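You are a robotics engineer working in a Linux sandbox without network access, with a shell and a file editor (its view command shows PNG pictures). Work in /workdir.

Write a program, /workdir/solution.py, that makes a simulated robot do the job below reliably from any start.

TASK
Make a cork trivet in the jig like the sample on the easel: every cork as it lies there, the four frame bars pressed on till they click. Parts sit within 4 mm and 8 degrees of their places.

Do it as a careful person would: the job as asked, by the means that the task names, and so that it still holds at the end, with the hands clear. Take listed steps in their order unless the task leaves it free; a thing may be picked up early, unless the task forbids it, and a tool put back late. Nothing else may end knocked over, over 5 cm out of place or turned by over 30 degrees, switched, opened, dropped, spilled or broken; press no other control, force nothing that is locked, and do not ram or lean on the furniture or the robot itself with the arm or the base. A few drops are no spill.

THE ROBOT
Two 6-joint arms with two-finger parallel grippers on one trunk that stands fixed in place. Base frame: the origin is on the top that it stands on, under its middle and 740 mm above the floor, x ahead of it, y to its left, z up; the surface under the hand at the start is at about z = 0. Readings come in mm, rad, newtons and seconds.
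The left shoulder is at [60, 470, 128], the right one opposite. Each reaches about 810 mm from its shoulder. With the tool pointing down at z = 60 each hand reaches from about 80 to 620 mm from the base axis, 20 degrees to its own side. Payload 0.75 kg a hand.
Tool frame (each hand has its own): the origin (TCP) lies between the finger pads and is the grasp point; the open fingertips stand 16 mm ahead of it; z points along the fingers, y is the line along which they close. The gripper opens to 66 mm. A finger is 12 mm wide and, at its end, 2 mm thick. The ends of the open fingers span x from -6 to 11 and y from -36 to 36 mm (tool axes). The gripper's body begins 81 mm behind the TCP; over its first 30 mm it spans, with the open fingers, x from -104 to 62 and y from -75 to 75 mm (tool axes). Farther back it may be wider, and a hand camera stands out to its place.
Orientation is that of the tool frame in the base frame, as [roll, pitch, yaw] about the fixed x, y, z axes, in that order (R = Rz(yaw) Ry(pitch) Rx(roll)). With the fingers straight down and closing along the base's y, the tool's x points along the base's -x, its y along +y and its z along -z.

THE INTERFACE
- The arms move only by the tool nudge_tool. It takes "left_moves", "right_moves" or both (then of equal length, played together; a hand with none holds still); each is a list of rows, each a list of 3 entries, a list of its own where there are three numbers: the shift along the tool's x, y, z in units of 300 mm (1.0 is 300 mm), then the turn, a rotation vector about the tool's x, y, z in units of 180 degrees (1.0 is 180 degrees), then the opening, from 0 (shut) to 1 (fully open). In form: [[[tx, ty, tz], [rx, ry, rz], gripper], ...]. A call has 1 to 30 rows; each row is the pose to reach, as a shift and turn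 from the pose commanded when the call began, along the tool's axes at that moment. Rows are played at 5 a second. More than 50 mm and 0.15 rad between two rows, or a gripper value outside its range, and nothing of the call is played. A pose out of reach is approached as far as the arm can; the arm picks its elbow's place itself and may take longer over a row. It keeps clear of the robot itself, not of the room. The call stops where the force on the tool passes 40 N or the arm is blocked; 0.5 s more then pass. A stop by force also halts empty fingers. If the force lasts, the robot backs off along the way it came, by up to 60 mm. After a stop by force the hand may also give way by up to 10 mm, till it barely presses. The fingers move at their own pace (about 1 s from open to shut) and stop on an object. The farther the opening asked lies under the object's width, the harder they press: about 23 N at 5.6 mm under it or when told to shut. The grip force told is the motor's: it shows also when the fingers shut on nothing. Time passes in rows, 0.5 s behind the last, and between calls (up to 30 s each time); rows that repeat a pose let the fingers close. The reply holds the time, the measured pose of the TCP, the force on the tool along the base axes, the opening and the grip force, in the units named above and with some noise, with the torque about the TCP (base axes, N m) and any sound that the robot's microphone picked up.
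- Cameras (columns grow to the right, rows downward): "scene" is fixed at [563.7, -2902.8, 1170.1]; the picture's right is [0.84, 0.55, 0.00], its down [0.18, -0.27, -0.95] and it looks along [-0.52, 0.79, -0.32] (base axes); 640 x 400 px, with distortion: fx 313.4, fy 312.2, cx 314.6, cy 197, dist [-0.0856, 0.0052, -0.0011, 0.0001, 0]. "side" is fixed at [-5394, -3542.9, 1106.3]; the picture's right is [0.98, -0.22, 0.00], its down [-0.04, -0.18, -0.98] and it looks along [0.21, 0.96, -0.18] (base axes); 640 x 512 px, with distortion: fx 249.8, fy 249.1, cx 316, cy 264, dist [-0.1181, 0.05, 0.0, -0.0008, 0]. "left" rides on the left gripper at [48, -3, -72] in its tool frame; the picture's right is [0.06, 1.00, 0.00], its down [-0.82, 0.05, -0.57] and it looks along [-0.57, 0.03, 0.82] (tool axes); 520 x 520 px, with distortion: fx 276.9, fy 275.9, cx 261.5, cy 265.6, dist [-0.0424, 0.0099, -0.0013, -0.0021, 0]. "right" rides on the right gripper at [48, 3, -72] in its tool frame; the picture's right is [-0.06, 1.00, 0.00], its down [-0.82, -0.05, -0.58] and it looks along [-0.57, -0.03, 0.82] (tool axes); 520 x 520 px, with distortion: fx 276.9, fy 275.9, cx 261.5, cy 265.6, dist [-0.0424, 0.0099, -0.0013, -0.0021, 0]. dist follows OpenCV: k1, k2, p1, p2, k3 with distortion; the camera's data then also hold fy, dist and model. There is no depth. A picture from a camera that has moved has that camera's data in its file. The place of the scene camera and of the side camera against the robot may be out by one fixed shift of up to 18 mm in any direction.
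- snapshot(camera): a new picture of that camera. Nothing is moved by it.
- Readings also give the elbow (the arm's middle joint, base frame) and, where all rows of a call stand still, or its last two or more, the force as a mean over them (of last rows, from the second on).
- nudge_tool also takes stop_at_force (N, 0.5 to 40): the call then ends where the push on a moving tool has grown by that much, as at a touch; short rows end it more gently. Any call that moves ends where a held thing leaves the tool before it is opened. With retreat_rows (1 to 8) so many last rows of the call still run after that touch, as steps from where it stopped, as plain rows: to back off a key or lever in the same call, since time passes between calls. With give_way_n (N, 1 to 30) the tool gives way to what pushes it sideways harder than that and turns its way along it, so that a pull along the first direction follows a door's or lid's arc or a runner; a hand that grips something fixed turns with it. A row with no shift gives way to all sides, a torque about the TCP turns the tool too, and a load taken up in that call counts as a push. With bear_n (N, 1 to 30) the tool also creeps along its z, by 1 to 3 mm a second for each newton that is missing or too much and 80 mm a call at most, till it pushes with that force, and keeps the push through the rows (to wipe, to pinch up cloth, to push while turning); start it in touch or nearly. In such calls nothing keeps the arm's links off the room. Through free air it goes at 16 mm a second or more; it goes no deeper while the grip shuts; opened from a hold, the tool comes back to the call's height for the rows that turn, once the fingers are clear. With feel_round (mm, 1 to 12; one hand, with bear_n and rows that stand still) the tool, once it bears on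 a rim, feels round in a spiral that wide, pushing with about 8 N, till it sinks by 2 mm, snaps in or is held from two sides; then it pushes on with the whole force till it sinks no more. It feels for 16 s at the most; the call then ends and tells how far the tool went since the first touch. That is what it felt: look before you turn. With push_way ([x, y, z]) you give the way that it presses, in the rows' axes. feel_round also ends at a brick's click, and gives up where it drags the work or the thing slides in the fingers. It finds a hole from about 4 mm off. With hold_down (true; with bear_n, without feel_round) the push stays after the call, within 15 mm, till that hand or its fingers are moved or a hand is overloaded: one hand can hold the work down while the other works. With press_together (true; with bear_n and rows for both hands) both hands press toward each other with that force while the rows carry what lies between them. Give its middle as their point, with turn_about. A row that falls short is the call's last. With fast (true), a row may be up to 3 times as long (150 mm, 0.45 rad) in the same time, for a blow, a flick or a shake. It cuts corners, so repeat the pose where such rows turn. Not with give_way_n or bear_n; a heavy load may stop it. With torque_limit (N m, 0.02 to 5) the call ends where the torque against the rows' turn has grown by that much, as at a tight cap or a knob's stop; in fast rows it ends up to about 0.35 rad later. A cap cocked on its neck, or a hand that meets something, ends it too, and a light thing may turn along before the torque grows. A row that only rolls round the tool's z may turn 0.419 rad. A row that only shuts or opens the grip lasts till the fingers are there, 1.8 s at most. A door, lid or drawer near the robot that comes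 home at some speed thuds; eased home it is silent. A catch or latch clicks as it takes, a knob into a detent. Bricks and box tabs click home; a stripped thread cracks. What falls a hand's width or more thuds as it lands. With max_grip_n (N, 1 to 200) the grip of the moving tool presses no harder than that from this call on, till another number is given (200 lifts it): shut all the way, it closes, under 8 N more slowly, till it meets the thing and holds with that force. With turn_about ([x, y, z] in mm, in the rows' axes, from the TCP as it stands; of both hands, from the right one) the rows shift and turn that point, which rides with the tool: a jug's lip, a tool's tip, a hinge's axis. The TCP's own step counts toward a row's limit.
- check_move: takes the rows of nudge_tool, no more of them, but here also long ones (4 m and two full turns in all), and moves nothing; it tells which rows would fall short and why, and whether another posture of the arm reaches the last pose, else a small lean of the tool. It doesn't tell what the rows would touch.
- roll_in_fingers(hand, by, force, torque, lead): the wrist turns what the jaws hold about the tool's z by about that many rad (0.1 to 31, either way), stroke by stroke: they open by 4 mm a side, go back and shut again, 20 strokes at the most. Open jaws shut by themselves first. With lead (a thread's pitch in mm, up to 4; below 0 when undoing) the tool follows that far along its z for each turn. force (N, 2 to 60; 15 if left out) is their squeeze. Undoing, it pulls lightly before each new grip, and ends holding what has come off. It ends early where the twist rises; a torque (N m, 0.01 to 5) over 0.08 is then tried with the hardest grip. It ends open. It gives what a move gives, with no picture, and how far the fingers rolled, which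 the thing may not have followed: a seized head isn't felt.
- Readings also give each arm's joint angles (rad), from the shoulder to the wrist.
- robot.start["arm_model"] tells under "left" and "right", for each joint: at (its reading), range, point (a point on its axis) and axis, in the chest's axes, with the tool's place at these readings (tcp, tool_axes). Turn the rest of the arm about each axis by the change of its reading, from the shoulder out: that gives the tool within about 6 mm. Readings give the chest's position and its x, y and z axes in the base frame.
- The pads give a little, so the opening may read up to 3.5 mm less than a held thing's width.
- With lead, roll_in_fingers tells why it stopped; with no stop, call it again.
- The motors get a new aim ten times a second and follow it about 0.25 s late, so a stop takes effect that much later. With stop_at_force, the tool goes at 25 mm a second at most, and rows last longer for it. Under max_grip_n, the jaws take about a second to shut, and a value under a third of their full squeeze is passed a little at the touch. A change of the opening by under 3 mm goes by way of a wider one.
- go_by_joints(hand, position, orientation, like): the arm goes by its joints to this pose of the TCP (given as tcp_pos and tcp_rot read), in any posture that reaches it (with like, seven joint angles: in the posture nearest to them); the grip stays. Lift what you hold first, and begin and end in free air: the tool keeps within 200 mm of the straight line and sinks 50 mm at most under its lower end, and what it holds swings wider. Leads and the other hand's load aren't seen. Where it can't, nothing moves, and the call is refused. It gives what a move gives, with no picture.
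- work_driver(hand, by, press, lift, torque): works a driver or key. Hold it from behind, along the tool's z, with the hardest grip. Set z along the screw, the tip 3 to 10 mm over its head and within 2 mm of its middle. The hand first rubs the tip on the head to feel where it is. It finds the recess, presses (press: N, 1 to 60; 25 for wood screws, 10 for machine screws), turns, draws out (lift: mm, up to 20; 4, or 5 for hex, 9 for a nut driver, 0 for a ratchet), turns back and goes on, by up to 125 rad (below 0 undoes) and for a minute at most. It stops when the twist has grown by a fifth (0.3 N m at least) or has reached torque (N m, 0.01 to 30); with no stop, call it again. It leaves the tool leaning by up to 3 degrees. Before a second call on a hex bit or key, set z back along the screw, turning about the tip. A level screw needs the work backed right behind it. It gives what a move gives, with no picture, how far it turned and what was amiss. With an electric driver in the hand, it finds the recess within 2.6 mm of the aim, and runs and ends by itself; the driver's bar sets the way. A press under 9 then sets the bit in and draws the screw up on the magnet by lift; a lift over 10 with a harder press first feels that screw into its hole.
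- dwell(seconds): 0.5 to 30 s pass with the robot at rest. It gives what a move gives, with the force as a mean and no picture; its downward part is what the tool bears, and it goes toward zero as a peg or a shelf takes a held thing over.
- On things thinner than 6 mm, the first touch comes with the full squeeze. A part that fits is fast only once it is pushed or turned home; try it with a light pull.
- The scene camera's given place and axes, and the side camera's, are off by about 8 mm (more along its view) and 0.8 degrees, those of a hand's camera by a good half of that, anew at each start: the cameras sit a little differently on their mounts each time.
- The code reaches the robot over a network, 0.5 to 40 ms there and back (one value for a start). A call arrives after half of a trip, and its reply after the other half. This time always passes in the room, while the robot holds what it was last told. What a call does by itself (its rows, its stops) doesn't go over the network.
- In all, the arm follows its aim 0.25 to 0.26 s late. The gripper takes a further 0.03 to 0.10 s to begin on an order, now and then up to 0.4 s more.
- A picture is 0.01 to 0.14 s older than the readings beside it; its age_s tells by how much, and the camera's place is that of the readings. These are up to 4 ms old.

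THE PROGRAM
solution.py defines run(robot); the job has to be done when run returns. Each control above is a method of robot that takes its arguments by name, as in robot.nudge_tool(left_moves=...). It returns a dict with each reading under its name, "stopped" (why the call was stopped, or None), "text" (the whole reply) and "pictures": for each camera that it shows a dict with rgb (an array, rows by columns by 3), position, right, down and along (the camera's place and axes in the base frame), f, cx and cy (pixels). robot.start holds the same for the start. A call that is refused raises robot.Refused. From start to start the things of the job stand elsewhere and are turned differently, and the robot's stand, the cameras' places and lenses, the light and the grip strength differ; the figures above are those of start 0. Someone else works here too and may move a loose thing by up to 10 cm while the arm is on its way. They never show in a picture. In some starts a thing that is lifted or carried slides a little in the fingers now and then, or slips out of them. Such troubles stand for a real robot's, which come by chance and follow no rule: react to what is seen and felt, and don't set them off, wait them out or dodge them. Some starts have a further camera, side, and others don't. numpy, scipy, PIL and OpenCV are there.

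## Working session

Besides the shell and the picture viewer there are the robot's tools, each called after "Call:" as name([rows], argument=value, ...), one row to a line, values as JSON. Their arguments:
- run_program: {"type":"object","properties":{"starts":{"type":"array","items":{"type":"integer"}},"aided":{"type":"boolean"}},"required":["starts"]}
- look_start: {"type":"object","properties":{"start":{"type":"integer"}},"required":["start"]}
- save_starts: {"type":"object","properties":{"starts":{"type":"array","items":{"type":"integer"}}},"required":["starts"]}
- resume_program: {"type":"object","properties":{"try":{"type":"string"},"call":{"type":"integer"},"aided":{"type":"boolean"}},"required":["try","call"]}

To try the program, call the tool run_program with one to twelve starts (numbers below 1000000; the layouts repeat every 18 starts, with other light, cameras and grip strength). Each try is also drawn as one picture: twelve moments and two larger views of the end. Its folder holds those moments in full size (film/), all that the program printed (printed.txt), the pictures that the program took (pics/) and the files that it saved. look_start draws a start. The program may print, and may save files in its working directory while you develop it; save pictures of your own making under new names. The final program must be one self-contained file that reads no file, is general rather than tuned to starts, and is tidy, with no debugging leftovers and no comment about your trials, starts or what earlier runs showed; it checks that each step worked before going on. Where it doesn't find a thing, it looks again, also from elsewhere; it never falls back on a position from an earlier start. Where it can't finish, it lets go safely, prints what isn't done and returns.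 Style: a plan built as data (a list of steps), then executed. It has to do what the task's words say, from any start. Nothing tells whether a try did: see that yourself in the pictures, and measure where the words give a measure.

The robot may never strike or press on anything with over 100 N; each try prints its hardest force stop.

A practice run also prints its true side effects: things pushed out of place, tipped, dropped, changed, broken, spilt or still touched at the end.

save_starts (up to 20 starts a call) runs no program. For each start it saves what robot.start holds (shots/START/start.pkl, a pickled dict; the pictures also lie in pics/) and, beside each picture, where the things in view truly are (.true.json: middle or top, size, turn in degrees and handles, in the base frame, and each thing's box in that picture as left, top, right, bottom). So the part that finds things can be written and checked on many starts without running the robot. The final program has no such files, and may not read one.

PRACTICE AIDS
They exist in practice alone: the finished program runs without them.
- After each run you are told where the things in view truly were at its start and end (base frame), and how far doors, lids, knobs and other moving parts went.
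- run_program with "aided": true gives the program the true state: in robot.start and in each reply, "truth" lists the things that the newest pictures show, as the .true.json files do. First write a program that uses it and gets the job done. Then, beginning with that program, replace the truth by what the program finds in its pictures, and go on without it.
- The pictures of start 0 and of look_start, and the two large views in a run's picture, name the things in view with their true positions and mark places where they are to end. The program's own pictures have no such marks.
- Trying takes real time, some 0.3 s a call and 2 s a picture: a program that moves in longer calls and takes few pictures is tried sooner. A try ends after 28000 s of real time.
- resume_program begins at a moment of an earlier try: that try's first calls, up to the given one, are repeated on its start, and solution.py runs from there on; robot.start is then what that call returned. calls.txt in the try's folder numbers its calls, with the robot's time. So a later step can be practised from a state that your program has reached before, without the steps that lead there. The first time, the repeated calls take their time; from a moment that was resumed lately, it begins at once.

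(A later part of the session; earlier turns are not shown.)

```bash
cd /workdir; cat src/p5*.py
```

```text
# ---------------------------------------------------------------------------- getting about

def box_points(xs, ys, zs):
    return grid(xs, ys, zs).reshape(-1, 3)


@cache
def hand_points(opening=FULL_OPENING):
    """Points on the hull of the hand, in the fingertips' frame: the body and the two wedges of the fingers."""
    return np.vstack([BODY_POINTS] + [box_points(xs, [-opening / 2 - flare, opening / 2 + flare], [z])
                                      for xs, flare, z in (([0], 3, 0), ([-18, 12], 19, -40), ([-32, 20], 37, -76))])


# The rail, the camera, its bracket and the wrist.
BODY_POINTS = np.vstack([
    box_points([-38, 10, 59], [-78, -39, 0, 39, 78], [-95, -127]), box_points([30, 59], [-24, 24], [-76]),
    box_points([75], [-24, 24], [-92, -127]), box_points([-121, -80], [-32, 32], [-97, -161]),
    box_points([-48, 42], [-45, 45], [-170, -215])])
UPPER_ARM_POINTS = np.vstack([box_points([-12], [-14, 14], [310]), box_points([45, 75], [-42, 42], [300])])
SAMPLE_HEIGHT, SAMPLE_LEAN = 85.0, np.radians(55)
TALLEST_PART, CRUISE_HEIGHT = 35.0, 50.0
# How far the wrist may be drawn in, raised and swung aside on its way; the lowest and shortest first.
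DETOURS = sorted(itertools.product((600, 480, 400, 330), (0, 25, 70, 130, 200), (0, 0.3, -0.3, 0.6, -0.6)),
                 key=lambda detour: -0.2 * detour[0] + detour[1] + 250 * abs(detour[2]))


def hand_pose(point, yaw=0.0, tilt=0.0):
    return shift(*point) @ turn(z=yaw) @ DOWN @ turn(y=tilt)


def leaning(arm, pose, lean, pivot=None):
    """The pose with the wrist leant towards the shoulder, about the fingertips or another point."""
    pivot = pose[:3, 3] if pivot is None else pivot
    x, y = unit(pivot[:2] - arm.shoulder[:2])
    return shift(*pivot) @ turn(lean * y, -lean * x) @ shift(*-pivot) @ pose


def raised(pose, height):
    return shift(z=height) @ pose


class Room:
    """What the hands must keep off: the easel, the walls and the robot itself."""

    def __init__(self, arms):
        self.arms = arms
        self.easel = None               # its pose on the table, under the sample's middle
        # Walls, by direction and distance. Until seen, they may stand right beside the arms.
        self.walls = [((0, arm.outward), abs(arm.shoulder[1]) + 100) for arm in arms]

    def clearance(self, points):
        x, y, z = points.T
        gaps = [np.hypot(x, y) - 36, np.maximum(np.hypot(x, y) - 55, z - 45)]
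        for arm in self.arms:
            radius = norm(points[:, :2] - arm.shoulder[:2])
            gaps += [np.maximum(radius - 100, z - 20), np.maximum(radius - 60, z - 170)]
        gaps += [distance - points[:, :2] @ way for way, distance in self.walls]
        if self.easel is not None:
            x, y, z = apply(inverse(self.easel), points).T
            face = (z - SAMPLE_HEIGHT) * np.cos(SAMPLE_LEAN) - x * np.sin(SAMPLE_LEAN) - 34
            gaps.append(np.max([face, -72 - x, x - 99, np.abs(y) - 96, z - 197], axis=0))
        return np.min(gaps)

    @staticmethod
    def hull(arm, q, opening=FULL_OPENING):
        """Points on the outside of the arm and its hand."""
        true = q + arm.joint_error(q, arm.errors)
        upper_arm = shift(*arm.shoulder) @ turn(z=true[0]) @ turn(y=true[1])
        return np.vstack([apply(upper_arm, UPPER_ARM_POINTS), apply(arm.pose_at(q), hand_points(opening))])

    def room_at(self, arm, pose, margin=0.0, opening=FULL_OPENING, floor=TALLEST_PART):
        """The arm's clearance with its hand at this pose; below zero where it cannot get there."""
        q = arm.joints_for(pose)
        if np.any(q < JOINT_LOW + margin) or np.any(q > JOINT_HIGH - margin):
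            return -100.0
        over_parts = 2 * (apply(pose, BODY_POINTS)[:, 2].min() - floor)
        return min(self.clearance(self.hull(arm, q, opening)), self.guard(arm, q), over_parts)

    @staticmethod
    def guard(arm, q):
        """How far the hand is from where the robot, going by its readings, holds it off the arm's foot."""
        points = apply(arm.forward(q) @ TIPS, hand_points())
        return np.maximum(norm(points[:, :2] - arm.shoulder[:2]) - 92, points[:, 2] - 180).min()

    def path_clearance(self, arm, path):
        """How near the arm and its load come to anything, the things on the table included."""
        points = [self.hull(arm, q) for q in path]
        if arm.load is not None:
            points += [apply(arm.pose_at(q), arm.load.corners()) for q in path]
        points = np.vstack(points)
        return min(self.clearance(points), 2 * (points[:, 2].min() - CRUISE_HEIGHT) + 25, *(self.guard(arm, q) for q in path))

    def route(self, arm, goal):
        """The lowest and most direct way to a pose that keeps clear."""
        start, end = arm.q, arm.joints_for(goal)
        wanted = min(25, self.path_clearance(arm, [start]) - 2, self.path_clearance(arm, [end]) - 2)
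        best = -np.inf, None
        for detour in DETOURS:
            stops = [start, arm.drawn_in(start, *detour), arm.drawn_in(end, *detour), end]
            path = [q for a, b in zip(stops, stops[1:]) if norm(a - b) > 1e-3 for q in arm.sweep(a, b)] or [end]
            clearance = self.path_clearance(arm, path)
            if clearance >= wanted:
                return path
            best = max(best, (clearance, path), key=lambda option: option[0])
        if best[0] < min(wanted, 5):
            raise Trouble(f"the {arm.side} arm finds no free way")
        return best[1]

    def travel(self, arm, goal):
        arm.get_in_step()
        path = self.route(arm, goal)
        arm.follow(path + path[-1:])

    def viewpoint(self, arm, point, distance, yaws, tilt=0.0):
        """A pose within reach from which the point shows above the fingertips."""
        point = np.asarray(point, float)
        for lean in (0, 0.12, -0.12, 0.24, -0.24, 0.36, 0.48, 0.6, 0.72):
            for yaw in yaws:
                pose = hand_pose(point, yaw, tilt) @ shift(0.14 * distance - 32, 0, -distance)
                pose = leaning(arm, pose, lean, point)
                if self.room_at(arm, pose, 0.04) > 25:
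                    return pose
        return None
```

```bash
cd /workdir; cat src/p9*.py
```

```text
# ---------------------------------------------------------------------------- the job

MOST_TRIES = 5
ON_PEGS = 12.5                          # a bar less high than this over its seat has the pegs in its holes
ON_ITS_SIDE = 15.7                      # a bar that feels narrower than this is held by its top and bottom


@dataclass(eq=False)
class Step:
    """One thing to do: a method of the job and, for most, a kind of part and its pose on the board."""
    action: str
    name: str
    kind: str = None
    place: np.ndarray = None
    after: "Step" = None                # a step without which this one makes no sense
    done: bool = False
    tries: int = 0

    @property
    def due(self):
        return not self.done and self.tries < MOST_TRIES and (self.after is None or self.after.done)


def make_plan(colours, bars):
    """The corks, the inner ones last so that the fingers have room; then the frame, the short bars first."""
    quarters, sides = ("far left", "near left", "near right", "far right"), ("far", "left", "near", "right")
    plan = [Step("put", f"laying the {row} cork of the {quarters[k]} quarter", colours[3 * k + n], GROOVES[3 * k + n])
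            for n, row in ((1, "middle"), (0, "outer"), (2, "inner")) for k in range(4)]
    plan += [Step("put", "standing the gold-capped cork", "gold", GOLD_PLACE), Step("inspect", "checking the corks")]
    order = sorted(range(4), key=lambda k: bars[k] == "long")
    setting = {k: Step("put", f"setting the {sides[k]} bar on its pegs", bars[k], BAR_PLACES[k]) for k in order}
    plan += setting.values()
    plan += [Step("press", f"pressing the {sides[k]} bar home", bars[k], BAR_PLACES[k], setting[k]) for k in order[::-1]]
    return plan + [Step("inspect", "checking the trivet")]


def sits_well(kind, offset):
    """Whether a cork at this pose, taken from its place, can stay as it is."""
    x, y, z = offset[:3, 3]
    if kind in CORKS:
        return abs(x) < 3 and -1.8 < y < 5.5 and abs(z) < 3 and abs(yaw_of(offset)) < 0.1
    return np.hypot(x, y) < 3.5 and abs(z) < 4


def circling(radius, top, bottom):
    """Offsets that sink from one height to another in six circles, which swell and die away, and sway meanwhile."""
    share = np.r_[np.linspace(0, 1, 52), 1]
    sizes, angles = radius * np.sin(np.pi * share ** 0.8), 12 * np.pi * share
    return [planar(size * np.cos(angle), size * np.sin(angle), size * np.sin(0.62 * angle) / 100, height)
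            for size, angle, height in zip(sizes, angles, top + share * (bottom - top))]


class Job:
    def __init__(self, robot):
        self.arms = [Arm(robot, side) for side in ("left", "right")]
        self.calibration = Calibration(self.arms)
        self.room = Room(self.arms)
        self.loose = []                 # the parts last seen lying about
        self.planner = Planner(self.room, self.things)
        self.plan = [Step("get_ready", "finding the jig, the sample and the parts")]
        self.active = None              # the arm at work; the other one is parked
        self.table = None               # the table's least and greatest x and y
        self.overview = None
        self.sweep = []                 # places that a search may still look at
        self.mishaps = []               # where the hand was when something went wrong
        self.fumbled = set()            # the kinds of part of which one may have fallen
        self.letdowns = []              # parts that a close look did not bear out, in this try of a step

    @property
    def board(self):
        return self.calibration.board

    @property
    def hidden(self):
        return apply(self.room.easel, EASEL_CORNERS)

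    @property
    def clicks(self):
        return sum(arm.clicks for arm in self.arms)

    @property
    def seated(self):
        """The steps whose parts are on the board."""
        return [step for step in self.plan if step.action == "put" and step.done]

    @property
    def all_clicked(self):
        return 0 < len(self.bars()) <= self.clicks

    def bars(self, *more):
        """The bars on the board, and those of more steps, in the board's frame."""
        return [Part(step.kind, step.place) for step in self.seated + list(more) if step.kind in BARS]

    def things(self):
        """All parts whose places are known."""
        return self.loose + [Part(step.kind, self.board @ step.place) for step in self.seated]

    def on_table(self, part):
        return np.all((self.table[0] < part.place[:2]) & (part.place[:2] < self.table[1]))

    def off_board(self, part):
        return np.abs(apply(inverse(self.board), part.place)[:2]).max() > BOARD_HALF + 5

    # ------------------------------------------------------------------------ moving and looking

    def park(self, arm):
        self.room.travel(arm, hand_pose((330, arm.outward * 400, 280)))

    def travel(self, arm, pose):
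        if self.active not in (None, arm):
            self.park(self.active)
        self.active = arm
        self.room.travel(arm, pose)

    def pictures_from(self, arm, poses):
        """Pictures from those of these poses that the arm can get to."""
        for pose in poses:
            if pose is not None and self.room.room_at(arm, pose) > 6:
                with suppress(Trouble):
                    arm.grip = 1.0
                    self.travel(arm, pose)
                    yield Picture(arm)

    def pictures_of(self, arm, point, distance, angles):
        """Pictures of a point with the hand at these yaws (towards its own side) and tilts."""
        return self.pictures_from(arm, (self.room.viewpoint(arm, point, distance, [arm.outward * yaw], tilt)
                                        for yaw, tilt in angles))

    def overhead_pictures(self, arm):
        return self.pictures_from(arm, [hand_pose((290, arm.outward * 240, 490), 0, tilt) @ shift(z=215)
                                        for tilt in (0.5, 0.05, -0.4)])

    def arms_for(self, point):
        """Both arms, the one that is handier for this point first."""
        return sorted(self.arms, key=lambda arm: norm(arm.shoulder[:2] - point[:2]) - 150 * (arm is self.active))

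    def looks_at(self, point, distance, angles, count):
        """At most this many pictures of a point, by whichever arm can take them."""
        pictures = (picture for arm in self.arms_for(point) for picture in self.pictures_of(arm, point, distance, angles))
        return itertools.islice(pictures, count)

    # ------------------------------------------------------------------------ getting ready

    def calibrate(self, arm):
        """Looks at the fingers, and at the board from above and from three sides; returns the pictures."""
        pictures = []
        above = [hand_pose((x, arm.outward * y, 270)) for x, y in ((270, 70), (330, 20), (220, 20), (300, 160))]
        for picture in self.pictures_from(arm, above):
            pictures.append(picture)
            if self.calibration.see_fingers(picture) & self.calibration.see_board(picture):
                break
        if not self.calibration.sightings_by(arm):
            raise Trouble("the board is not to be seen")
        angles = ((-1.5, 0), (-0.7, -0.2), (0.9, 0.1), (0.3, -0.2), (-1.1, 0.2), (0, 0.2), (-2.0, 0))
        for picture in self.pictures_of(arm, self.board[:3, 3], 278, angles):
            pictures.append(picture)
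            if self.calibration.see_board(picture) and self.calibration.sightings_by(arm) >= 4:
                return pictures
        raise Trouble("the board is seen from too few sides")

    def get_ready(self, step):
        """Calibrates both arms, maps the table, reads the sample and draws up the rest of the plan."""
        for arm in self.arms:
            with suppress(Trouble):
                arm.slide(raised(arm.pose, max(0, 280 - arm.pose[2, 3])), 30)
            self.park(arm)
        pictures, close = [], []
        for arm in self.arms:
            pictures += self.overhead_pictures(arm)
            self.calibration.see_fingers(pictures[-2])
            pictures += self.calibrate(arm)
        self.room.easel = find_easel(pictures)
        edges, self.room.walls = find_table(pictures, self.board[:2, 3], self.hidden)
        far, left, right = edges[0][1], edges[1][1], -edges[2][1]
        self.table = (-70, right + 20), (far, left)
        self.sweep = 2 * [np.array([x, y, 0]) for y in np.linspace(right + 150, left - 130, 5) for x in (far - 130, far / 2 - 40, 70)]
        for arm in self.arms[::-1]:
            for picture in self.pictures_of(arm, self.board[:3, 3], 105, ((-0.2, 0.1), (-1.5, 0.1))):
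                self.calibration.see_board(picture)
                close.append(picture)
        self.room.easel = find_easel(pictures)
        self.take_stock(pictures)
        self.plan += make_plan(self.read_colours(pictures), read_pegs(close, self.board))
        LOG("plan", "".join(step.kind[0] for step in self.plan if step.kind), self.board[:2, 3], self.room.easel[:2, 3])  # dev

    def read_colours(self, pictures):
        """The sample's colours; while any is in doubt, the hands look at it from before its face."""
        middle = sample_frame(self.room.easel)[:3, 3]
        angles = [(yaw + np.pi, tilt) for tilt in (0, 0.3) for yaw in (0.4, -0.4)] + [(0, -0.9), (0.4, -0.9)]
        more = self.looks_at(middle, 220, angles, 12)
        while None in (colours := read_sample(pictures, self.room.easel)):
            pictures = pictures + [next(more, None)]
            if pictures[-1] is None:
                raise Trouble("the sample cannot be made out")
        return colours

    # ------------------------------------------------------------------------ keeping track of the parts

    def note(self, view):
        """Notes the parts that a view shows off the board, in place of those noted there before."""
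        parts = [part for part in find_parts(view, PATTERNS, 0.48) if self.on_table(part) and self.off_board(part)]
        for part in parts:
            letdowns = sum(other.kind == part.kind and norm((other.place - part.place)[:2]) < 10 for other in self.letdowns)
            part.score = min(part.score, LIKELY) if letdowns else part.score
            known = [other for other in self.loose if other.overlaps(part)]
            if letdowns < 2 and (part.score > LIKELY or all(other.score < part.score for other in known)):
                self.loose[:] = [other for other in self.loose if other not in known] + [part]
        LOG("  noted", " ".join(f"{p.kind[0]}({p.place[0]:.0f},{p.place[1]:.0f}){100 * p.score:.0f}" for p in parts))  # dev

    def take_stock(self, pictures):
        self.overview = TopView(pictures, *self.table, 3, self.hidden)
        self.note(self.overview)

    def view_around(self, picture, point, reach):
        return TopView([picture], point[:2] - reach, point[:2] + reach, 2.0, self.hidden)

    def missing(self, kind):
        """Whether more parts of this kind are still needed than are known to lie about."""
        needed = sum(step.action == "put" and step.kind == kind and not step.done for step in self.plan)
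        return needed > sum(part.kind == kind and part.score > LIKELY for part in self.loose)

    def note_strays(self, pictures, point, kinds):
        """Notes fallen parts round a point, of those kinds that are missing."""
        view = TopView(pictures, point[:2] - 160, point[:2] + 160, 2.0, self.hidden)
        for kind in filter(self.missing, kinds):
            known = [part for part in self.things() if part.score > LIKELY]
            NOTE("strays", kind=kind, q=[p.q for p in pictures], errors=[a.errors.copy() for a in self.arms], point=point, known=[(p.kind, p.pose) for p in known])  # dev
            stray = (find_stray_bar if kind in BARS else find_stray_cork)(view, kind, known)
            if stray is not None and self.on_table(stray):
                self.loose[:] = [part for part in self.loose if part.score > LIKELY or not part.overlaps(stray)] + [stray]
                LOG("  stray", kind, stray.place)  # dev

    def audit(self):
        """Looks over the board, and notes which parts sit in their places and which corks lie astray."""
        middle = self.board[:3, 3]
        angles = ((-0.2, 0.1), (-1.7, 0.1), (1.3, 0.1), (-0.9, 0.1), (0.6, 0.1))
        pictures = list(self.looks_at(middle, 130, angles, 3))
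        steps = [step for step in self.plan if step.action == "put" and not (step.kind in BARS and self.all_clicked)]
        unseen = [step for step in steps if not self.check(step, pictures)]
        for step in steps:
            step.done |= step not in unseen
        self.loose[:] = [part for part in self.loose if part.rough or not part.astray]
        self.note_strays(pictures, middle, CORKS + ("gold",))
        doubtful = [step for step in unseen if step.done]
        if doubtful and not any(part.astray for part in self.loose):      # a stray part may hide others
            for step in doubtful:
                step.done = self.check(step, self.closer_looks(step))
            self.note_strays(pictures, middle, CORKS + ("gold",))
        LOG("  audit", len(self.seated), len(doubtful))  # dev

    def look_at(self, point):
        """Looks at a place from up to four sides, for as long as a part is missing."""
        angles = [(yaw, tilt) for tilt in (-0.15, -0.5) for yaw in (-1.6, 0, 1.6, np.pi)]
        pictures = []
        for picture in self.looks_at(point * [1, 1, 0], 220, angles, 4):
            pictures.append(picture)
            self.note(self.view_around(picture, point, 220))
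            if not any(map(self.missing, PATTERNS)):
                return
        self.note_strays(pictures, point, [kind for kind in BARS if kind in self.fumbled])

    def search(self):
        """Looks bit by bit: where things went wrong, at the whole table from above, at the board, then closer."""
        for point in self.mishaps[::-1][:2]:
            yield self.look_at(point)
        yield self.take_stock([picture for arm in self.arms for picture in self.overhead_pictures(arm)])
        yield self.look_at(self.board[:3, 3])
        yield self.audit()
        while self.sweep:
            yield self.look_at(self.sweep.pop())

    def candidate(self, kind, goal):
        """The nearest part of this kind that is known; where none is, it is searched for."""
        for _ in itertools.chain([None], self.search()):
            parts = [part for part in self.loose if part.kind == kind]
            if parts:
                return min(parts, key=lambda part: (not part.astray, part.score <= LIKELY, norm(part.place - goal[:3, 3])))
        raise Trouble("no such part is to be found")

    def free_spots(self, kind):
        """Poses on the table with room for such a part and the fingers."""
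        view, (x, y, z) = self.overview, HALF_SIZE[kind]
        free = view.map("table", (0,)) > 0.6
        for part in self.loose:
            free &= ~part.covers(view.places, 0)
        room = cv2.distanceTransform(free.astype(np.uint8), cv2.DIST_L2, 3) * view.step
< truncated lines 287-303 >
...se in poses if pose is not None), None)

    def approach(self, kind, goal):
        """Brings a hand over a part of this kind, following it if it was moved; returns the move for it."""
        for _ in range(8):
            part = self.candidate(kind, goal)
            move = self.planner.first_move(part, goal, self.free_spots)
            LOG("  move", *((move.arm.side, move.cost, move.final) if move else ["none"]), part.place, part.score)  # dev
            picture = move and next(self.pictures_from(move.arm, [raised(move.taking, HOVER)]), None)
            if picture is None:
                self.loose.remove(part)
                self.letdowns.append(part)
                continue
            if part.rough:
                return move
            NOTE("hover", kind=kind, guess=part.pose, errors=move.arm.errors.copy(), board=self.board)  # dev
            pose = self.sight(picture, part)
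            if pose is None:
                self.loose.remove(part)
                self.letdowns.append(part)
                self.mishaps.append(part.place)
                self.planner.failures.append((move.arm, move.taking))
                self.note(self.view_around(picture, part.place, 170))
                continue
            turned = angle_between(pose, part.pose) > 0.2
            part.pose, part.score = pose, 1.0
            if not turned and self.planner.effort_to_take(move.arm, part, move.taking) < move.cost + 1.5:
                return move
            LOG("  replan", turned, self.planner.effort_to_take(move.arm, part, move.taking))  # dev
        raise Trouble("no such part could be got at")

    def take(self, move):
        arm, part = move.arm, move.part
        arm.grip = part.opening / FULL_OPENING
        arm.settle(raised(move.taking, 24), 1.5, 12)
        pose = measure_lying(Picture(arm), part)
        NOTE("near", kind=part.kind, guess=part.pose, errors=arm.errors.copy(), board=self.board)  # dev
        if pose is None or norm((pose - part.pose)[:2, 3]) > 6:
            raise Trouble("the part is not where it was")
        part.pose = pose
        if arm.settle(move.taking, 1.3, 5) > 4:
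            raise Trouble("the fingers do not get down to the part")
        arm.set_opening(0)
        LOG("  gripped", arm.opening, (arm.pose - move.taking)[:3, 3])  # dev
        if not -4.5 < arm.opening - part.width < 1.5:
            raise Trouble("the fingers have not closed on the part as they should")
        self.loose.remove(part)
        arm.load = Part(part.kind, move.held)
        arm.slide(raised(move.taking, HOVER), 10)
        if part.kind in BARS:
            self.see_load(arm, Picture(arm))

    def retrieve(self, move):
        """Takes up a fallen bar, feels which way up it is, and lays it on the table: flat, if the hand can tip it."""
        arm, part = move.arm, move.part
        self.loose.remove(part)
        arm.set_opening(part.opening)
        arm.settle(raised(move.taking, 24), 1.5, 12)
        arm.slide(raised(move.taking, -1.5), 5, learn=False)
        arm.set_opening(0)
        LOG("  grabbed", arm.opening, (arm.pose - move.taking)[:3, 3])  # dev
        if not 13 < arm.opening < 19:
            raise Trouble("the fingers have not closed on the fallen bar")
        arm.load = Part(part.kind, shift(z=(arm.pose - move.taking)[2, 3]) @ move.held)
        arm.slide(raised(move.taking, HOVER), 10)
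        on_side = arm.opening < ON_ITS_SIDE
        tipped = self.planner.tipping_spot(arm, self.free_spots(part.kind)) if on_side else None
        LOG("  tipping", on_side, tipped is not None and tipped[:3, 3])  # dev
        self.lay_down(arm, move.goal if tipped is None else tipped, on_side and tipped is None)

    # ------------------------------------------------------------------------ putting

    def see_load(self, arm, picture):
        """Checks that the hand still has its part, and notes how that lies in the fingers now."""
        NOTE("held", kind=arm.load.kind, guess=arm.load.pose, errors=arm.errors.copy(), board=self.board)  # dev
        if arm.opening < arm.load.width - 6:
            raise Trouble("the part has slipped out of the fingers")
        pose = measure_held(picture, arm.load)
        if pose is not None:
            arm.load.pose = pose

    def aim(self, move, board=None):
        """The hand's pose with its part at the goal, and the board's pose, as the camera sees them now."""
        picture = Picture(move.arm)
        self.see_load(move.arm, picture)
        if board is None:
            board = measure_board(picture, self.board, self.bars())
        else:
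            board = measure_board(picture, board, self.bars(), 0.3)
        return board @ inverse(self.board) @ move.goal @ inverse(move.arm.load.pose), board

    def let_go(self, arm):
        """Opens just enough to free the part, draws the fingers up past it and opens wide."""
        width, arm.load = arm.load.width, None
        arm.set_opening(width + 5)
        across = arm.pose[:3, 1]
        clear = shift(*22 * unit([0, 0, 1] - across[2] * across)) @ arm.pose
        arm.slide(clear, 5)
        arm.grip = 1.0
        arm.slide(raised(clear, HOVER - 22), 10)
        arm.set_opening(FULL_OPENING)

    def lay_down(self, arm, spot, on_side=False):
        """Lays the held part on the table."""
        self.travel(arm, raised(spot @ inverse(arm.load.pose), HOVER))
        self.see_load(arm, Picture(arm))
        kind, hand = arm.load.kind, spot @ inverse(arm.load.pose)
        arm.settle(raised(hand, 15), 2.5, 10)
        arm.slide(hand, 4)
        self.loose.append(Part(kind, planar(*spot[:2, 3], yaw_of(spot), HALF_SIZE[kind][2]), astray=on_side))
        self.let_go(arm)

    def seat_cork(self, move, place):
        """Lowers a cork into its groove, or the gold-capped one into its hollow."""
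        arm = move.arm
        self.travel(arm, raised(move.goal @ inverse(arm.load.pose), HOVER))
        hand, board = self.aim(move)
        arm.settle(raised(hand, 26), 1.5, 10)
        hand, board = self.aim(move, board)
        if arm.load.kind in CORKS:      # a little out from the groove's end wall
            hand = shift(*1.1 * (board @ place)[:3, 1]) @ hand
        arm.settle(raised(hand, 24), 0.7)
        arm.slide(raised(hand, 0.5 if arm.load.kind in CORKS else 3), 4)
        LOG("  down", (arm.pose - hand)[:3, 3])  # dev
        if (arm.pose - hand)[2, 3] > 8:
            raise Trouble("the cork does not go down into its place")

    def seat_bar(self, move, place):
        """Brings a bar in from outside, past the corks' ends, and lowers it in small circles till the pegs find its holes."""
        arm, hand, out = move.arm, move.goal @ inverse(move.arm.load.pose), (self.board @ place)[:3, 1]

        def beside(outward, height):
            return shift(*outward * out) @ raised(hand, height)

        self.travel(arm, raised(hand, HOVER))
        for _ in range(3):
            arm.slide(beside(-18, 42), 10)      # from here the bar does not hide the board's rim
            hand, board = self.aim(move)
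            arm.slide(beside(6, 40), 10)
            arm.settle(beside(6, 21), 1.5, 8)
            hand, board = self.aim(move, board)
            arm.settle(beside(0.2, 20), 0.8, 2)
            for radius in (1.3, 2.0):
                hands = [board @ place @ offset @ inverse(arm.load.pose) for offset in circling(radius, 16, 9)]
                arm.follow([arm.joints_for(pose) for pose in hands], learn=False)
                self.see_load(arm, Picture(arm))
                height = apply(inverse(board) @ arm.pose @ arm.load.pose, holes(arm.load.kind))[:, 2].max() - BAR_TOP
                LOG("  bar at", radius, to_twist(inverse(board @ place) @ arm.pose @ arm.load.pose), height)  # dev
                if height < ON_PEGS:
                    return
            arm.slide(beside(0, 40), 6, learn=False)
        raise Trouble("the bar does not go onto its pegs")

    def check(self, step, pictures):
        """Whether the pictures show the step's cork sitting well, or both pegs in the holes of its bar."""
        pegs = np.zeros(2, bool)
        for picture in pictures:
            place = measure_board(picture, self.board, self.bars(step)) @ step.place
            NOTE("seated", kind=step.kind, guess=place, errors=picture.arm.errors.copy(), board=self.board)  # dev
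            if step.kind in BARS:
                pegs |= pegs_showing(picture, step.kind, place)
                if pegs.all():
                    return True
            elif (pose := measure_seated(picture, step.kind, place)) is not None:
                LOG("  sits", step.name, to_twist(inverse(place) @ pose))  # dev
                if sits_well(step.kind, inverse(place) @ pose):
                    return True
        return False

    def closer_looks(self, step):
        return self.looks_at((self.board @ step.place)[:3, 3], 80, [(yaw, 0.1) for yaw in (-0.2, -1.7, 1.3, -0.9)], 3)

    def seat(self, move, step):
        """Sets the held part in its place, lets go and looks whether it sits there."""
        (self.seat_bar if step.kind in BARS else self.seat_cork)(move, step.place)
        self.let_go(move.arm)
        if not self.check(step, itertools.chain([Picture(move.arm)], self.closer_looks(step))):
            raise Trouble("the part is not seen sitting in its place")

    def put(self, step):
        """Fetches a part and seats it, by way of the table if no one grip will do."""
        for _ in range(6):
            move = self.approach(step.kind, self.board @ step.place)
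            try:
                if move.part.rough:
                    self.retrieve(move)
                    if norm(move.part.place - self.board[:3, 3]) < 170:
                        self.inspect(step)
                    continue
                self.take(move)
                if move.final:
                    return self.seat(move, step)
                self.lay_down(move.arm, move.goal)
            except Trouble:
                self.planner.failures.append((move.arm, move.arm.pose))
                self.fumbled.add(step.kind)
                raise
        raise Trouble("the part cannot be brought within reach")

    def press(self, step):
        """Presses on a bar with shut fingers until it clicks: in its middle, or on later tries beside that."""
        if self.all_clicked:
            return
        along = (0, 0, -0.6, 0.6, 0)[step.tries - 1] * PEG_PLACE[step.kind]
        arm, top = self.planner.pressing(apply(self.board @ step.place, [along, 0, 8]), self.active)
        arm.grip, clicks = 1.0, self.clicks
        self.travel(arm, raised(top, HOVER))
        top = measure_board(Picture(arm), self.board, self.bars()) @ inverse(self.board) @ top
        arm.set_opening(0)
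        arm.settle(raised(top, 19), 1.5)
        arm.slide(raised(top, 5), 4, learn=False)
        LOG("  touch", (arm.pose - top)[:3, 3])  # dev
        if (arm.pose - top)[2, 3] > 10.5:
            raise Trouble("the bar stands too high to be on its pegs")
        for depth in (8, 16):
            path = arm.line(raised(top, -depth), 5)
            arm.follow(path + path[-1:], learn=False)
            LOG("  press", depth, (arm.pose - top)[:3, 3], arm.reading[arm.side + "_ft_force"], self.clicks)  # dev
            if self.clicks > clicks:
                break
        arm.slide(raised(top, HOVER), 8, learn=False)

    def inspect(self, step):
        """Checks all that is on the board; what does not sit well, or has not clicked, is to be done again."""
        finished = [other for other in self.plan if other.done]
        self.audit()
        for other in finished:
            if other.action == "press" and not self.all_clicked:
                other.done = False
        faults = [other.name for other in finished if not other.done]
        if faults:
            raise Trouble("to be done again: " + ", ".join(faults))

    # ------------------------------------------------------------------------ running the plan

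    def recover(self, step):
        """Gets the working hand clear, lays what it still holds on the table, and looks at what has happened."""
        arm = self.active
        point = arm.pose[:3, 3] * [1, 1, 0]
        self.mishaps.append(point)
        if arm.load is not None and arm.opening < arm.load.width - 6:
            arm.load = None
        if arm.load is None and arm.grip == 0 and arm.opening > 3:
            with suppress(Trouble):
                arm.set_opening(arm.opening + 6)
        with suppress(Trouble):
            arm.slide(raised(arm.pose, max(0, 20 + HOVER - arm.pose[2, 3])), 8, learn=False)
        if arm.load is not None:
            self.lay_down(arm, self.planner.nearest_spot(arm, self.free_spots(arm.load.kind)))
        if step.kind is not None:
            if self.missing(step.kind):
                self.look_at(point)
            if self.missing(step.kind) or norm(point - self.board[:3, 3]) < 200:
                self.audit()

    def execute(self):
        while step := next((step for step in self.plan if step.due), None):
            step.tries += 1
            self.letdowns.clear()
            LOG("STEP", step.name, step.kind)  # dev
            NOTE("state", **self.dump())  # dev
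            try:
                getattr(self, step.action)(step)
                step.done = True
            except Trouble as trouble:
                print(f"Trouble with {step.name}: {trouble}.")
                LOG("TROUBLE", trouble)  # dev
                for _ in range(3):
                    with suppress(Trouble):
                        self.recover(step)
                        break

    def dump(self):  # dev
        return dict(errors=[a.errors.copy() for a in self.arms], band=[a.band.copy() for a in self.arms], board=self.board,  # dev
                    easel=self.room.easel, walls=self.room.walls, table=self.table, active=self.active and self.active.side,  # dev
                    loose=[(p.kind, p.pose, p.score) for p in self.loose], plan=[{**vars(s), "after": None} for s in self.plan],  # dev
                    commands=[a.command for a in self.arms], colours=[a.table_colours[-8:] for a in self.arms], mishaps=list(self.mishaps),  # dev
                    clicks=self.clicks, grips=[a.grip for a in self.arms])  # dev

    def finish(self):
        """Leaves both hands empty and clear, and tells what is not done."""
        for arm in self.arms:
            with suppress(Trouble):
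                if arm.load is not None:
                    arm.slide(raised(arm.pose, HALF_SIZE[arm.load.kind][2] + 5 - apply(arm.pose, arm.load.place)[2]), 5)
                    self.let_go(arm)
            with suppress(Trouble):
                arm.grip = 1.0
                self.park(arm)
        undone = [step.name for step in self.plan if not step.done]
        print("Not done: " + "; ".join(undone) + "." if undone else "The trivet is finished.")


def run(robot):
    job = Job(robot)
    job.execute()
    job.finish()
```

```bash
cd /workdir; cat src/p7_*.py; cat src/p7s*.py
```

```text
# ---------------------------------------------------------------------------- measuring parts

def arc(centre, first, second, radius, span, outward, kind, count):
    """Edge rows along a circle's arc about its first axis; a number for outward means along the radius."""
    angles = np.linspace(-span, span, count)[:, None]
    radial = np.cos(angles) * first + np.sin(angles) * second
    tangent = np.cos(angles) * second - np.sin(angles) * first
    outward = outward * radial if np.isscalar(outward) else np.tile(outward, (count, 1))
    return np.c_[centre + radius * radial, tangent, outward, np.full(count, kind)]


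def cork_outline(eye):
    """A lying cork's sides (kinds 0 and 1), the rims of its ends (2 and 3) and its two dark rings (4 and 5)."""
    flat = eye * [1, 0, 1]
    towards, cosine = unit(flat), min(CORK_RADIUS / norm(flat), 0.9)
    sideways = np.cross([0, 1, 0], towards)
    edges = []
    for k, s in enumerate((-1, 1)):
        normal, along = cosine * towards + s * np.sqrt(1 - cosine ** 2) * sideways, np.array([0, s, 0])
        edges += [edge(CORK_RADIUS * normal - 20 * along, CORK_RADIUS * normal + 20 * along, normal, k, 1.5),
                  arc(CORK_HALF * along, towards, sideways, CORK_RADIUS - 0.5, 1.0, along, 2 + k, 10),
                  arc((CORK_RING - 1) * along, towards, sideways, CORK_RADIUS, 0.9, along, 4 + k, 12),
                  arc((CORK_RING + 1) * along, towards, sideways, CORK_RADIUS, 0.9, -along, 4 + k, 12)]
    return np.vstack(edges)


def gold_outline(eye):
    """The near (kind 0) and the far rim (1) of the gold cap."""
    towards = unit(eye * [1, 1, 0])
    sideways = np.cross([0, 0, 1], towards)
    return np.vstack([arc([0, 0, 11.5], s * towards, sideways, CAP_RADIUS, 1.45, 1, k, 24) for k, s in enumerate((1, -1))])


def holes(kind):
    """The middles of a bar's two holes, on its top."""
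    return box_points([-PEG_PLACE[kind], PEG_PLACE[kind]], [0], [HALF_SIZE[kind][2]])


def bar_outline(kind, eye):
    """A bar's silhouette along its sides (kinds 0 and 1) and across its ends (2 and 3), and its holes (4 and 5).

    An end that faces the eye is left out, as its upper and lower edge are easily mixed up.
    """
    x, y, z = HALF_SIZE[kind]
    edges = []
    for k, s in enumerate((-1, 1)):
        side = -z if s * eye[1] > y else z
        edges += [edge((2 - x, s * y, side), (x - 2, s * y, side), (0, s, 0), k, 2.5),
                  arc(holes(kind)[k], np.eye(3)[0], np.eye(3)[1], HOLE_RADIUS, 3.0, -1, 4 + k, 24)]
        if s * eye[0] < x:
            edges.append(edge((s * x, 1.5 - y, z), (s * x, y - 1.5, z), (s, 0, 0), 2 + k, 1.2))
    return np.vstack(edges)


def contrast(inside, outside, step):
    """The strength of a step: its change of hue, and a little of its change of brightness."""
    change = step / (inside + outside + 20)
    brightness = change.mean(-1)
    return norm(change - brightness[..., None]) + 0.3 * np.abs(brightness)


def judge_pale(inside, outside, step, kinds):
    red, green, blue = np.moveaxis(inside, -1, 0)
    strength = np.where(kinds < 4, contrast(inside, outside, step), -0.3 * step[..., 0] / (red + outside[..., 0]))
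    return strength, (green > 0.6 * red) & (green < 1.12 * red) & (blue < 0.97 * green) & (strength > 0.012)


def judge_red(inside, outside, step, kinds):
    change = step / (inside + outside + 20)
    strength = change[..., 1] - (change[..., 0] + change[..., 2]) / 2
    return strength, (inside[..., 2] > 0.9 * inside[..., 1]) & (inside[..., 1] < 0.75 * inside[..., 0]) & (strength > 0.02)


def judge_gold(inside, outside, step, kinds):
    change = step / (inside + outside + 20)
    strength = change[..., 2] - change[..., :2].mean(-1)
    return strength, (inside[..., 2] < 0.55 * inside[..., 1]) & (strength > 0.02)


def judge_bar(inside, outside, step, kinds):
    red, green, blue = np.moveaxis(inside, -1, 0)
    strength = contrast(inside, outside, step)
    return strength, (green > 0.42 * red) & (green < 0.85 * red) & (blue < 1.02 * green) & (strength > 0.03)


OUTLINES = dict(pale=cork_outline, red=cork_outline, gold=gold_outline,
                long=partial(bar_outline, "long"), short=partial(bar_outline, "short"))
JUDGES = dict(pale=judge_pale, red=judge_red, gold=judge_gold, long=judge_bar, short=judge_bar)


def sureness(kind, fit):
    """By how much the edges found exceed the least share that tells this kind of part."""
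    if kind in BARS:
        return min(fit.share(0, 1) - 0.4, fit.share(4, 5) - 0.62)
    return min(fit.share(k) for k in ((4, 5) if kind in CORKS else (0, 1))) - 0.4


def measure(picture, kind, guesses, doubt, without=()):
    """A part's pose in the camera's frame, near one of the guessed ones; None if it is not there."""
    def outline(eye):
        edges = OUTLINES[kind](eye)
        return edges[~np.isin(edges[:, 9], without)]

    fits = []
    for guess in guesses:
        fits.append(fit_edges(picture, guess, outline, JUDGES[kind], doubt, (7, 4, 2)))
        if fits[-1].share(*range(6)) > 0.75 and sureness(kind, fits[-1]) > 0.2:
            break
    best = max(fits, key=lambda fit: fit.matched.sum() * (1 + 9 * (sureness(kind, fit) > 0)))
    LOG("  measure", kind, len(fits), np.array([best.share(k) if k in best.kinds else np.nan for k in range(6)]), to_twist(inverse(guesses[0]) @ best.pose))  # dev
    return best.pose if sureness(kind, best) > 0 else None


def measure_lying(picture, part, ways=((0, 0), (4, 0), (-4, 0), (0, 4), (0, -4))):
    """The exact pose of a part that was seen lying about here, or None. A stray cork may lie aslant."""
    if part.kind in CORKS:
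        doubt, ways = [3, 3, 3, 0.1 if part.astray else 1e-3, 1e-3, 0.1], ways + ((0, 0, -6),) * (not part.astray)
    else:
        doubt = [3, 3, 1.5, 1e-3, 1e-3, 0.1 if part.kind in BARS else 1e-3]
    guesses = [inverse(picture.pose) @ part.pose @ shift(*way) for way in ways]
    pose = measure(picture, part.kind, guesses, doubt)
    return None if pose is None else picture.pose @ pose


def measure_held(picture, load):
    """The pose of the held part in the fingertips' frame, or None if it is not seen there."""
    tips = inverse(picture.arm.mount()) @ TIPS
    slid = [shift(x, 0, z) @ load.pose for x, z in ((0, 0), (4, 0), (-4, 0), (0, 4), (9, 0), (-9, 0))]
    if load.kind in BARS:
        slid += [turn(y=pitch) @ pose for pose in slid[:3] for pitch in (0.12, -0.12, 0.25, -0.25)]
    doubt = [3, 0.7, 2, 0.02, 0.08, 0.02] if load.kind in BARS else [3, 0.7, 1.5, 1e-3, 1e-3, 1e-3]
    pose = measure(picture, load.kind, [tips @ pose for pose in slid], doubt, (2, 3) * (load.kind in CORKS))
    if pose is not None and load.kind in BARS:      # if the holes show where they did, the bar has not slid
        before, now = (picture.pixels(apply(seen, holes(load.kind))) for seen in (tips @ load.pose, pose))
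        if norm(now - before).max() < 1.0:
            return load.pose
    return None if pose is None else inverse(tips) @ pose


def measure_board(picture, guess, bars, doubt=1.0):
    """The pose of the board with these bars on it, as a close picture shows it: it has play in the jig."""
    clear, load = 1 - picture.fingers, picture.arm.load
    if load is not None:
        cover(clear, picture, apply(picture.arm.pose, load.corners(1.5)))
    fit = fit_edges(picture, inverse(picture.pose) @ guess, partial(board_outline, bars=bars, jig=False), judge_board,
                    doubt * np.array([2, 2, 1.2, 0.006, 0.006, 0.008]), (3 + 6 * doubt, 4, 2), clear)
    LOG("  board", fit.count(0), fit.count(1), to_twist(inverse(guess) @ picture.pose @ fit.pose), np.diag(fit.information)[:2] ** 0.5)  # dev
    return picture.pose @ fit.pose if fit.matched.sum() >= 15 else guess


def measure_seated(picture, kind, place):
    """The pose of a cork that should be at this place on the board, or None if it is not about there."""
    if kind in CORKS:
        doubt, ways, without = [0.5, 3, 0.7, 1e-3, 1e-3, 0.03], [(0, y) for y in (0, 4, -4)], range(4)
    else:
        doubt, ways, without = [1.5, 1.5, 1.5, 1e-3, 1e-3, 1e-3], [(0, 0)], ()
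    pose = measure(picture, kind, [inverse(picture.pose) @ place @ shift(*way) for way in ways], doubt, without)
    return None if pose is None else picture.pose @ pose


def pegs_showing(picture, kind, place):
    """For each hole of a bar at about this place, whether the pale top of a peg shows in the brown."""
    spots = holes(kind)[:, None, None] + box_points(range(-6, 7), range(-2, 3), [0])[:, None]
    peg, bar = (sample(picture.rgb + 1, picture.project(apply(place, spots + points)), np.nan)
                for points in (ring(0, 1.5), ring(5, 7)))
    dim, bright = np.percentile(bar[..., 1], [10, 90], axis=-1)
    brown = np.median(bar[..., 1] / bar[..., 0], axis=-1) < 0.8
    return np.any(brown & (dim > 0.5 * bright) & (np.median(peg[..., 1], axis=-1) > 1.35 * bright), axis=1)


# ---------------------------------------------------------------------------- parts that have fallen

def stray_pattern(kind, z):
    """How a cork with its middle at this height looks from above, whatever lies round it."""
    if kind == "gold":
        return [(1, "gold", (z + 11,), ring(0, 10))]
    body, rings = strips((0, 7), (0, 13)), strips((0, 5), (CORK_RING - 0.5, CORK_RING + 0.5))
    return [(0.5, kind, (z + 11,), body), (0.7, "dark", (z + 11,), rings), (-0.7, "dark", (z + 11,), body)]


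def find_stray_cork(view, kind, known):
    """A cork of this kind in a view, at any height, that is not among the known parts; or None."""
    yaws = [0.0] if kind == "gold" else np.radians(np.arange(0, 180, 6))
    hits = [Part(kind, raised(pose, z), score, True) for z in range(int(HALF_SIZE[kind][2]), 46, 5)
            for score, pose in view.search(stray_pattern(kind, z), yaws, 0.55)]
    for hit in sorted(hits, key=lambda hit: -hit.score)[:40]:
        if any(other.kind == kind and norm(other.place - hit.place) < 10 for other in known):
            continue
        poses = [pose for picture in view.pictures if (pose := measure_lying(picture, hit, ((0, 0),))) is not None]
        for a, b in itertools.combinations(poses, 2):
            if norm((a - b)[:3, 3]) < 4 and all(norm(other.place - a[:3, 3]) > 10 for other in known):
                return Part(kind, a, astray=True)
    return None


def bar_layers(picture, seen):
    """For each pixel: its brightness, its hue, how brown it is and whether it may be used."""
    red, green, blue = np.moveaxis(picture.rgb + 5, -1, 0)
    g, b = green / red, blue / green
    brown = np.clip(np.min([0.82 - g, g - 0.42, 0.97 - b, b - 0.45], axis=0) / 0.07, 0, 1)
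    return np.dstack([np.log(red), np.log(g ** 3 * b), brown, seen]).astype(np.float32)


def bar_likeness(layers, half, guesses):
    """How well pictures bear out bars at rows of x, y, z, yaw and pitch, however rolled.

    Seven stretches of each are marked for being evenly brown and standing out on both sides,
    and its two ends for standing out.
    """
    def step(a, b):
        return np.minimum(np.abs(a - b)[..., :2].sum(-1) / 0.35, 1)

    middle, yaw, pitch = guesses[:, :3], guesses[:, 3], guesses[:, 4]
    axis = np.c_[np.cos(yaw) * np.cos(pitch), np.sin(yaw) * np.cos(pitch), np.sin(pitch)]
    stations = np.r_[-half - 7, 1 - half, np.linspace(7 - half, half - 7, 7), half - 1, half + 7]
    along, across = np.meshgrid(stations / half, np.array([-14, -11, -7, -4, 4, 7, 11, 14]) / 14, indexing="ij")
    corners = list(itertools.product((-1, 1), repeat=2))
    blend = np.stack([(1 + a * along) * (1 + b * across) / 4 for a, b in corners], -1).astype(np.float32)
    total = weights = 0
    for picture, layer in layers:
        side = unit(np.cross(axis, picture.pose[:3, 3] - middle))
        pixels = picture.project(np.stack([middle + a * half * axis + b * 14 * side for a, b in corners], 1))
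        patch = sample(layer, blend @ pixels[:, None].astype(np.float32))
        body, spine = patch[:, 2:-2], patch[:, :, 3:5]
        sides = np.minimum(*(step(flank[:, :, :2], flank[:, :, 2:4]).mean(-1) for flank in (body, body[:, :, ::-1])))
        uneven = step(spine[:, 2:-2], spine[:, np.r_[3:9, 7]]).mean(-1)
        ends = step(spine[:, [0, -1]], spine[:, [2, -3]]).mean(-1) * spine[..., 2][:, [1, -2]].mean(-1)
        seen = spine[..., 3].min(-1)[:, np.r_[2:9, 0, 10]]
        total = total + seen * np.c_[body[:, :, 2:6, 2].mean(-1) * (0.3 + 0.7 * sides) - 0.25 * uneven, ends]
        weights = weights + seen
    return (total + 0.4 * np.maximum(2 - weights, 0)) / np.maximum(weights, 2)


def find_stray_bar(view, kind, known):
    """A bar of this kind in a view, lying in any way, that is not among the known parts; or None.

    Random guesses are marked, and the best are varied by less and less.
    """
    half, dice = HALF_SIZE[kind][0], np.random.default_rng(len(known))
    layers = [(picture, bar_layers(picture, seen)) for picture, seen in zip(view.pictures, view.seen)]

    def scores(rows, strictness):
        rows[:, 2] = np.maximum(rows[:, 2], 8)
        rows[:, 4] = np.clip(rows[:, 4], (7 - rows[:, 2]) / half, (rows[:, 2] - 7) / half)
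        taken = sum(other.covers(rows[:, :3], 3) & (np.abs(wrap(rows[:, 3] - yaw_of(other.pose), np.pi)) < 0.15)
                    for other in known if other.kind in BARS)
        marks = np.vstack([bar_likeness(layers, half, some) for some in np.array_split(rows, len(rows) // 2000 + 1)])
        return (1 - strictness) * marks.mean(1) + strictness * marks.min(1) - taken

    def scatter(rows, spread, count):
        rows = np.repeat(rows[:, None], count, axis=1)
        along, across, up, yaw, pitch = np.moveaxis(dice.normal(size=rows.shape) * [16, 4, 6, 0.07, 0.12], -1, 0)
        way = (along + 1j * across) * np.exp(1j * rows[..., 3])
        rows[:, 1:] += spread * np.stack([way.real, way.imag, up + along * rows[..., 4], yaw, pitch], -1)[:, 1:]
        return rows

    guesses = dice.uniform([*view.places[0, 0, :2], -4, 0, -0.5], [*view.places[-1, -1, :2], 44, np.pi, 0.5], (100000, 5))
    marks = scores(guesses, 0)
    for count, spread in ((1000, 1), (500, 0.8), (250, 0.6), (120, 0.45), (60, 0.3), (30, 0.2), (20, 0.15)):
        tries = scatter(guesses[np.argsort(-marks)[:count]], spread, 20)
        marks = scores(tries.reshape(-1, 5), 0.4 * (spread < 0.5)).reshape(count, 20)
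        guesses, marks = tries[np.arange(count), marks.argmax(1)], marks.max(1)
    cloud = scatter(guesses[[marks.argmax()]], 0.5, 4000)[0]
    weights = np.exp(40 * scores(cloud, 0))
    x, y, z, yaw, pitch = weights @ cloud / weights.sum()
    LOG("  stray bar", kind, marks.max(), np.array([x, y, z, yaw, pitch]))  # dev
    return Part(kind, planar(x, y, yaw, z) @ turn(y=-pitch), marks.max(), True) if marks.max() > 0.74 else None
```

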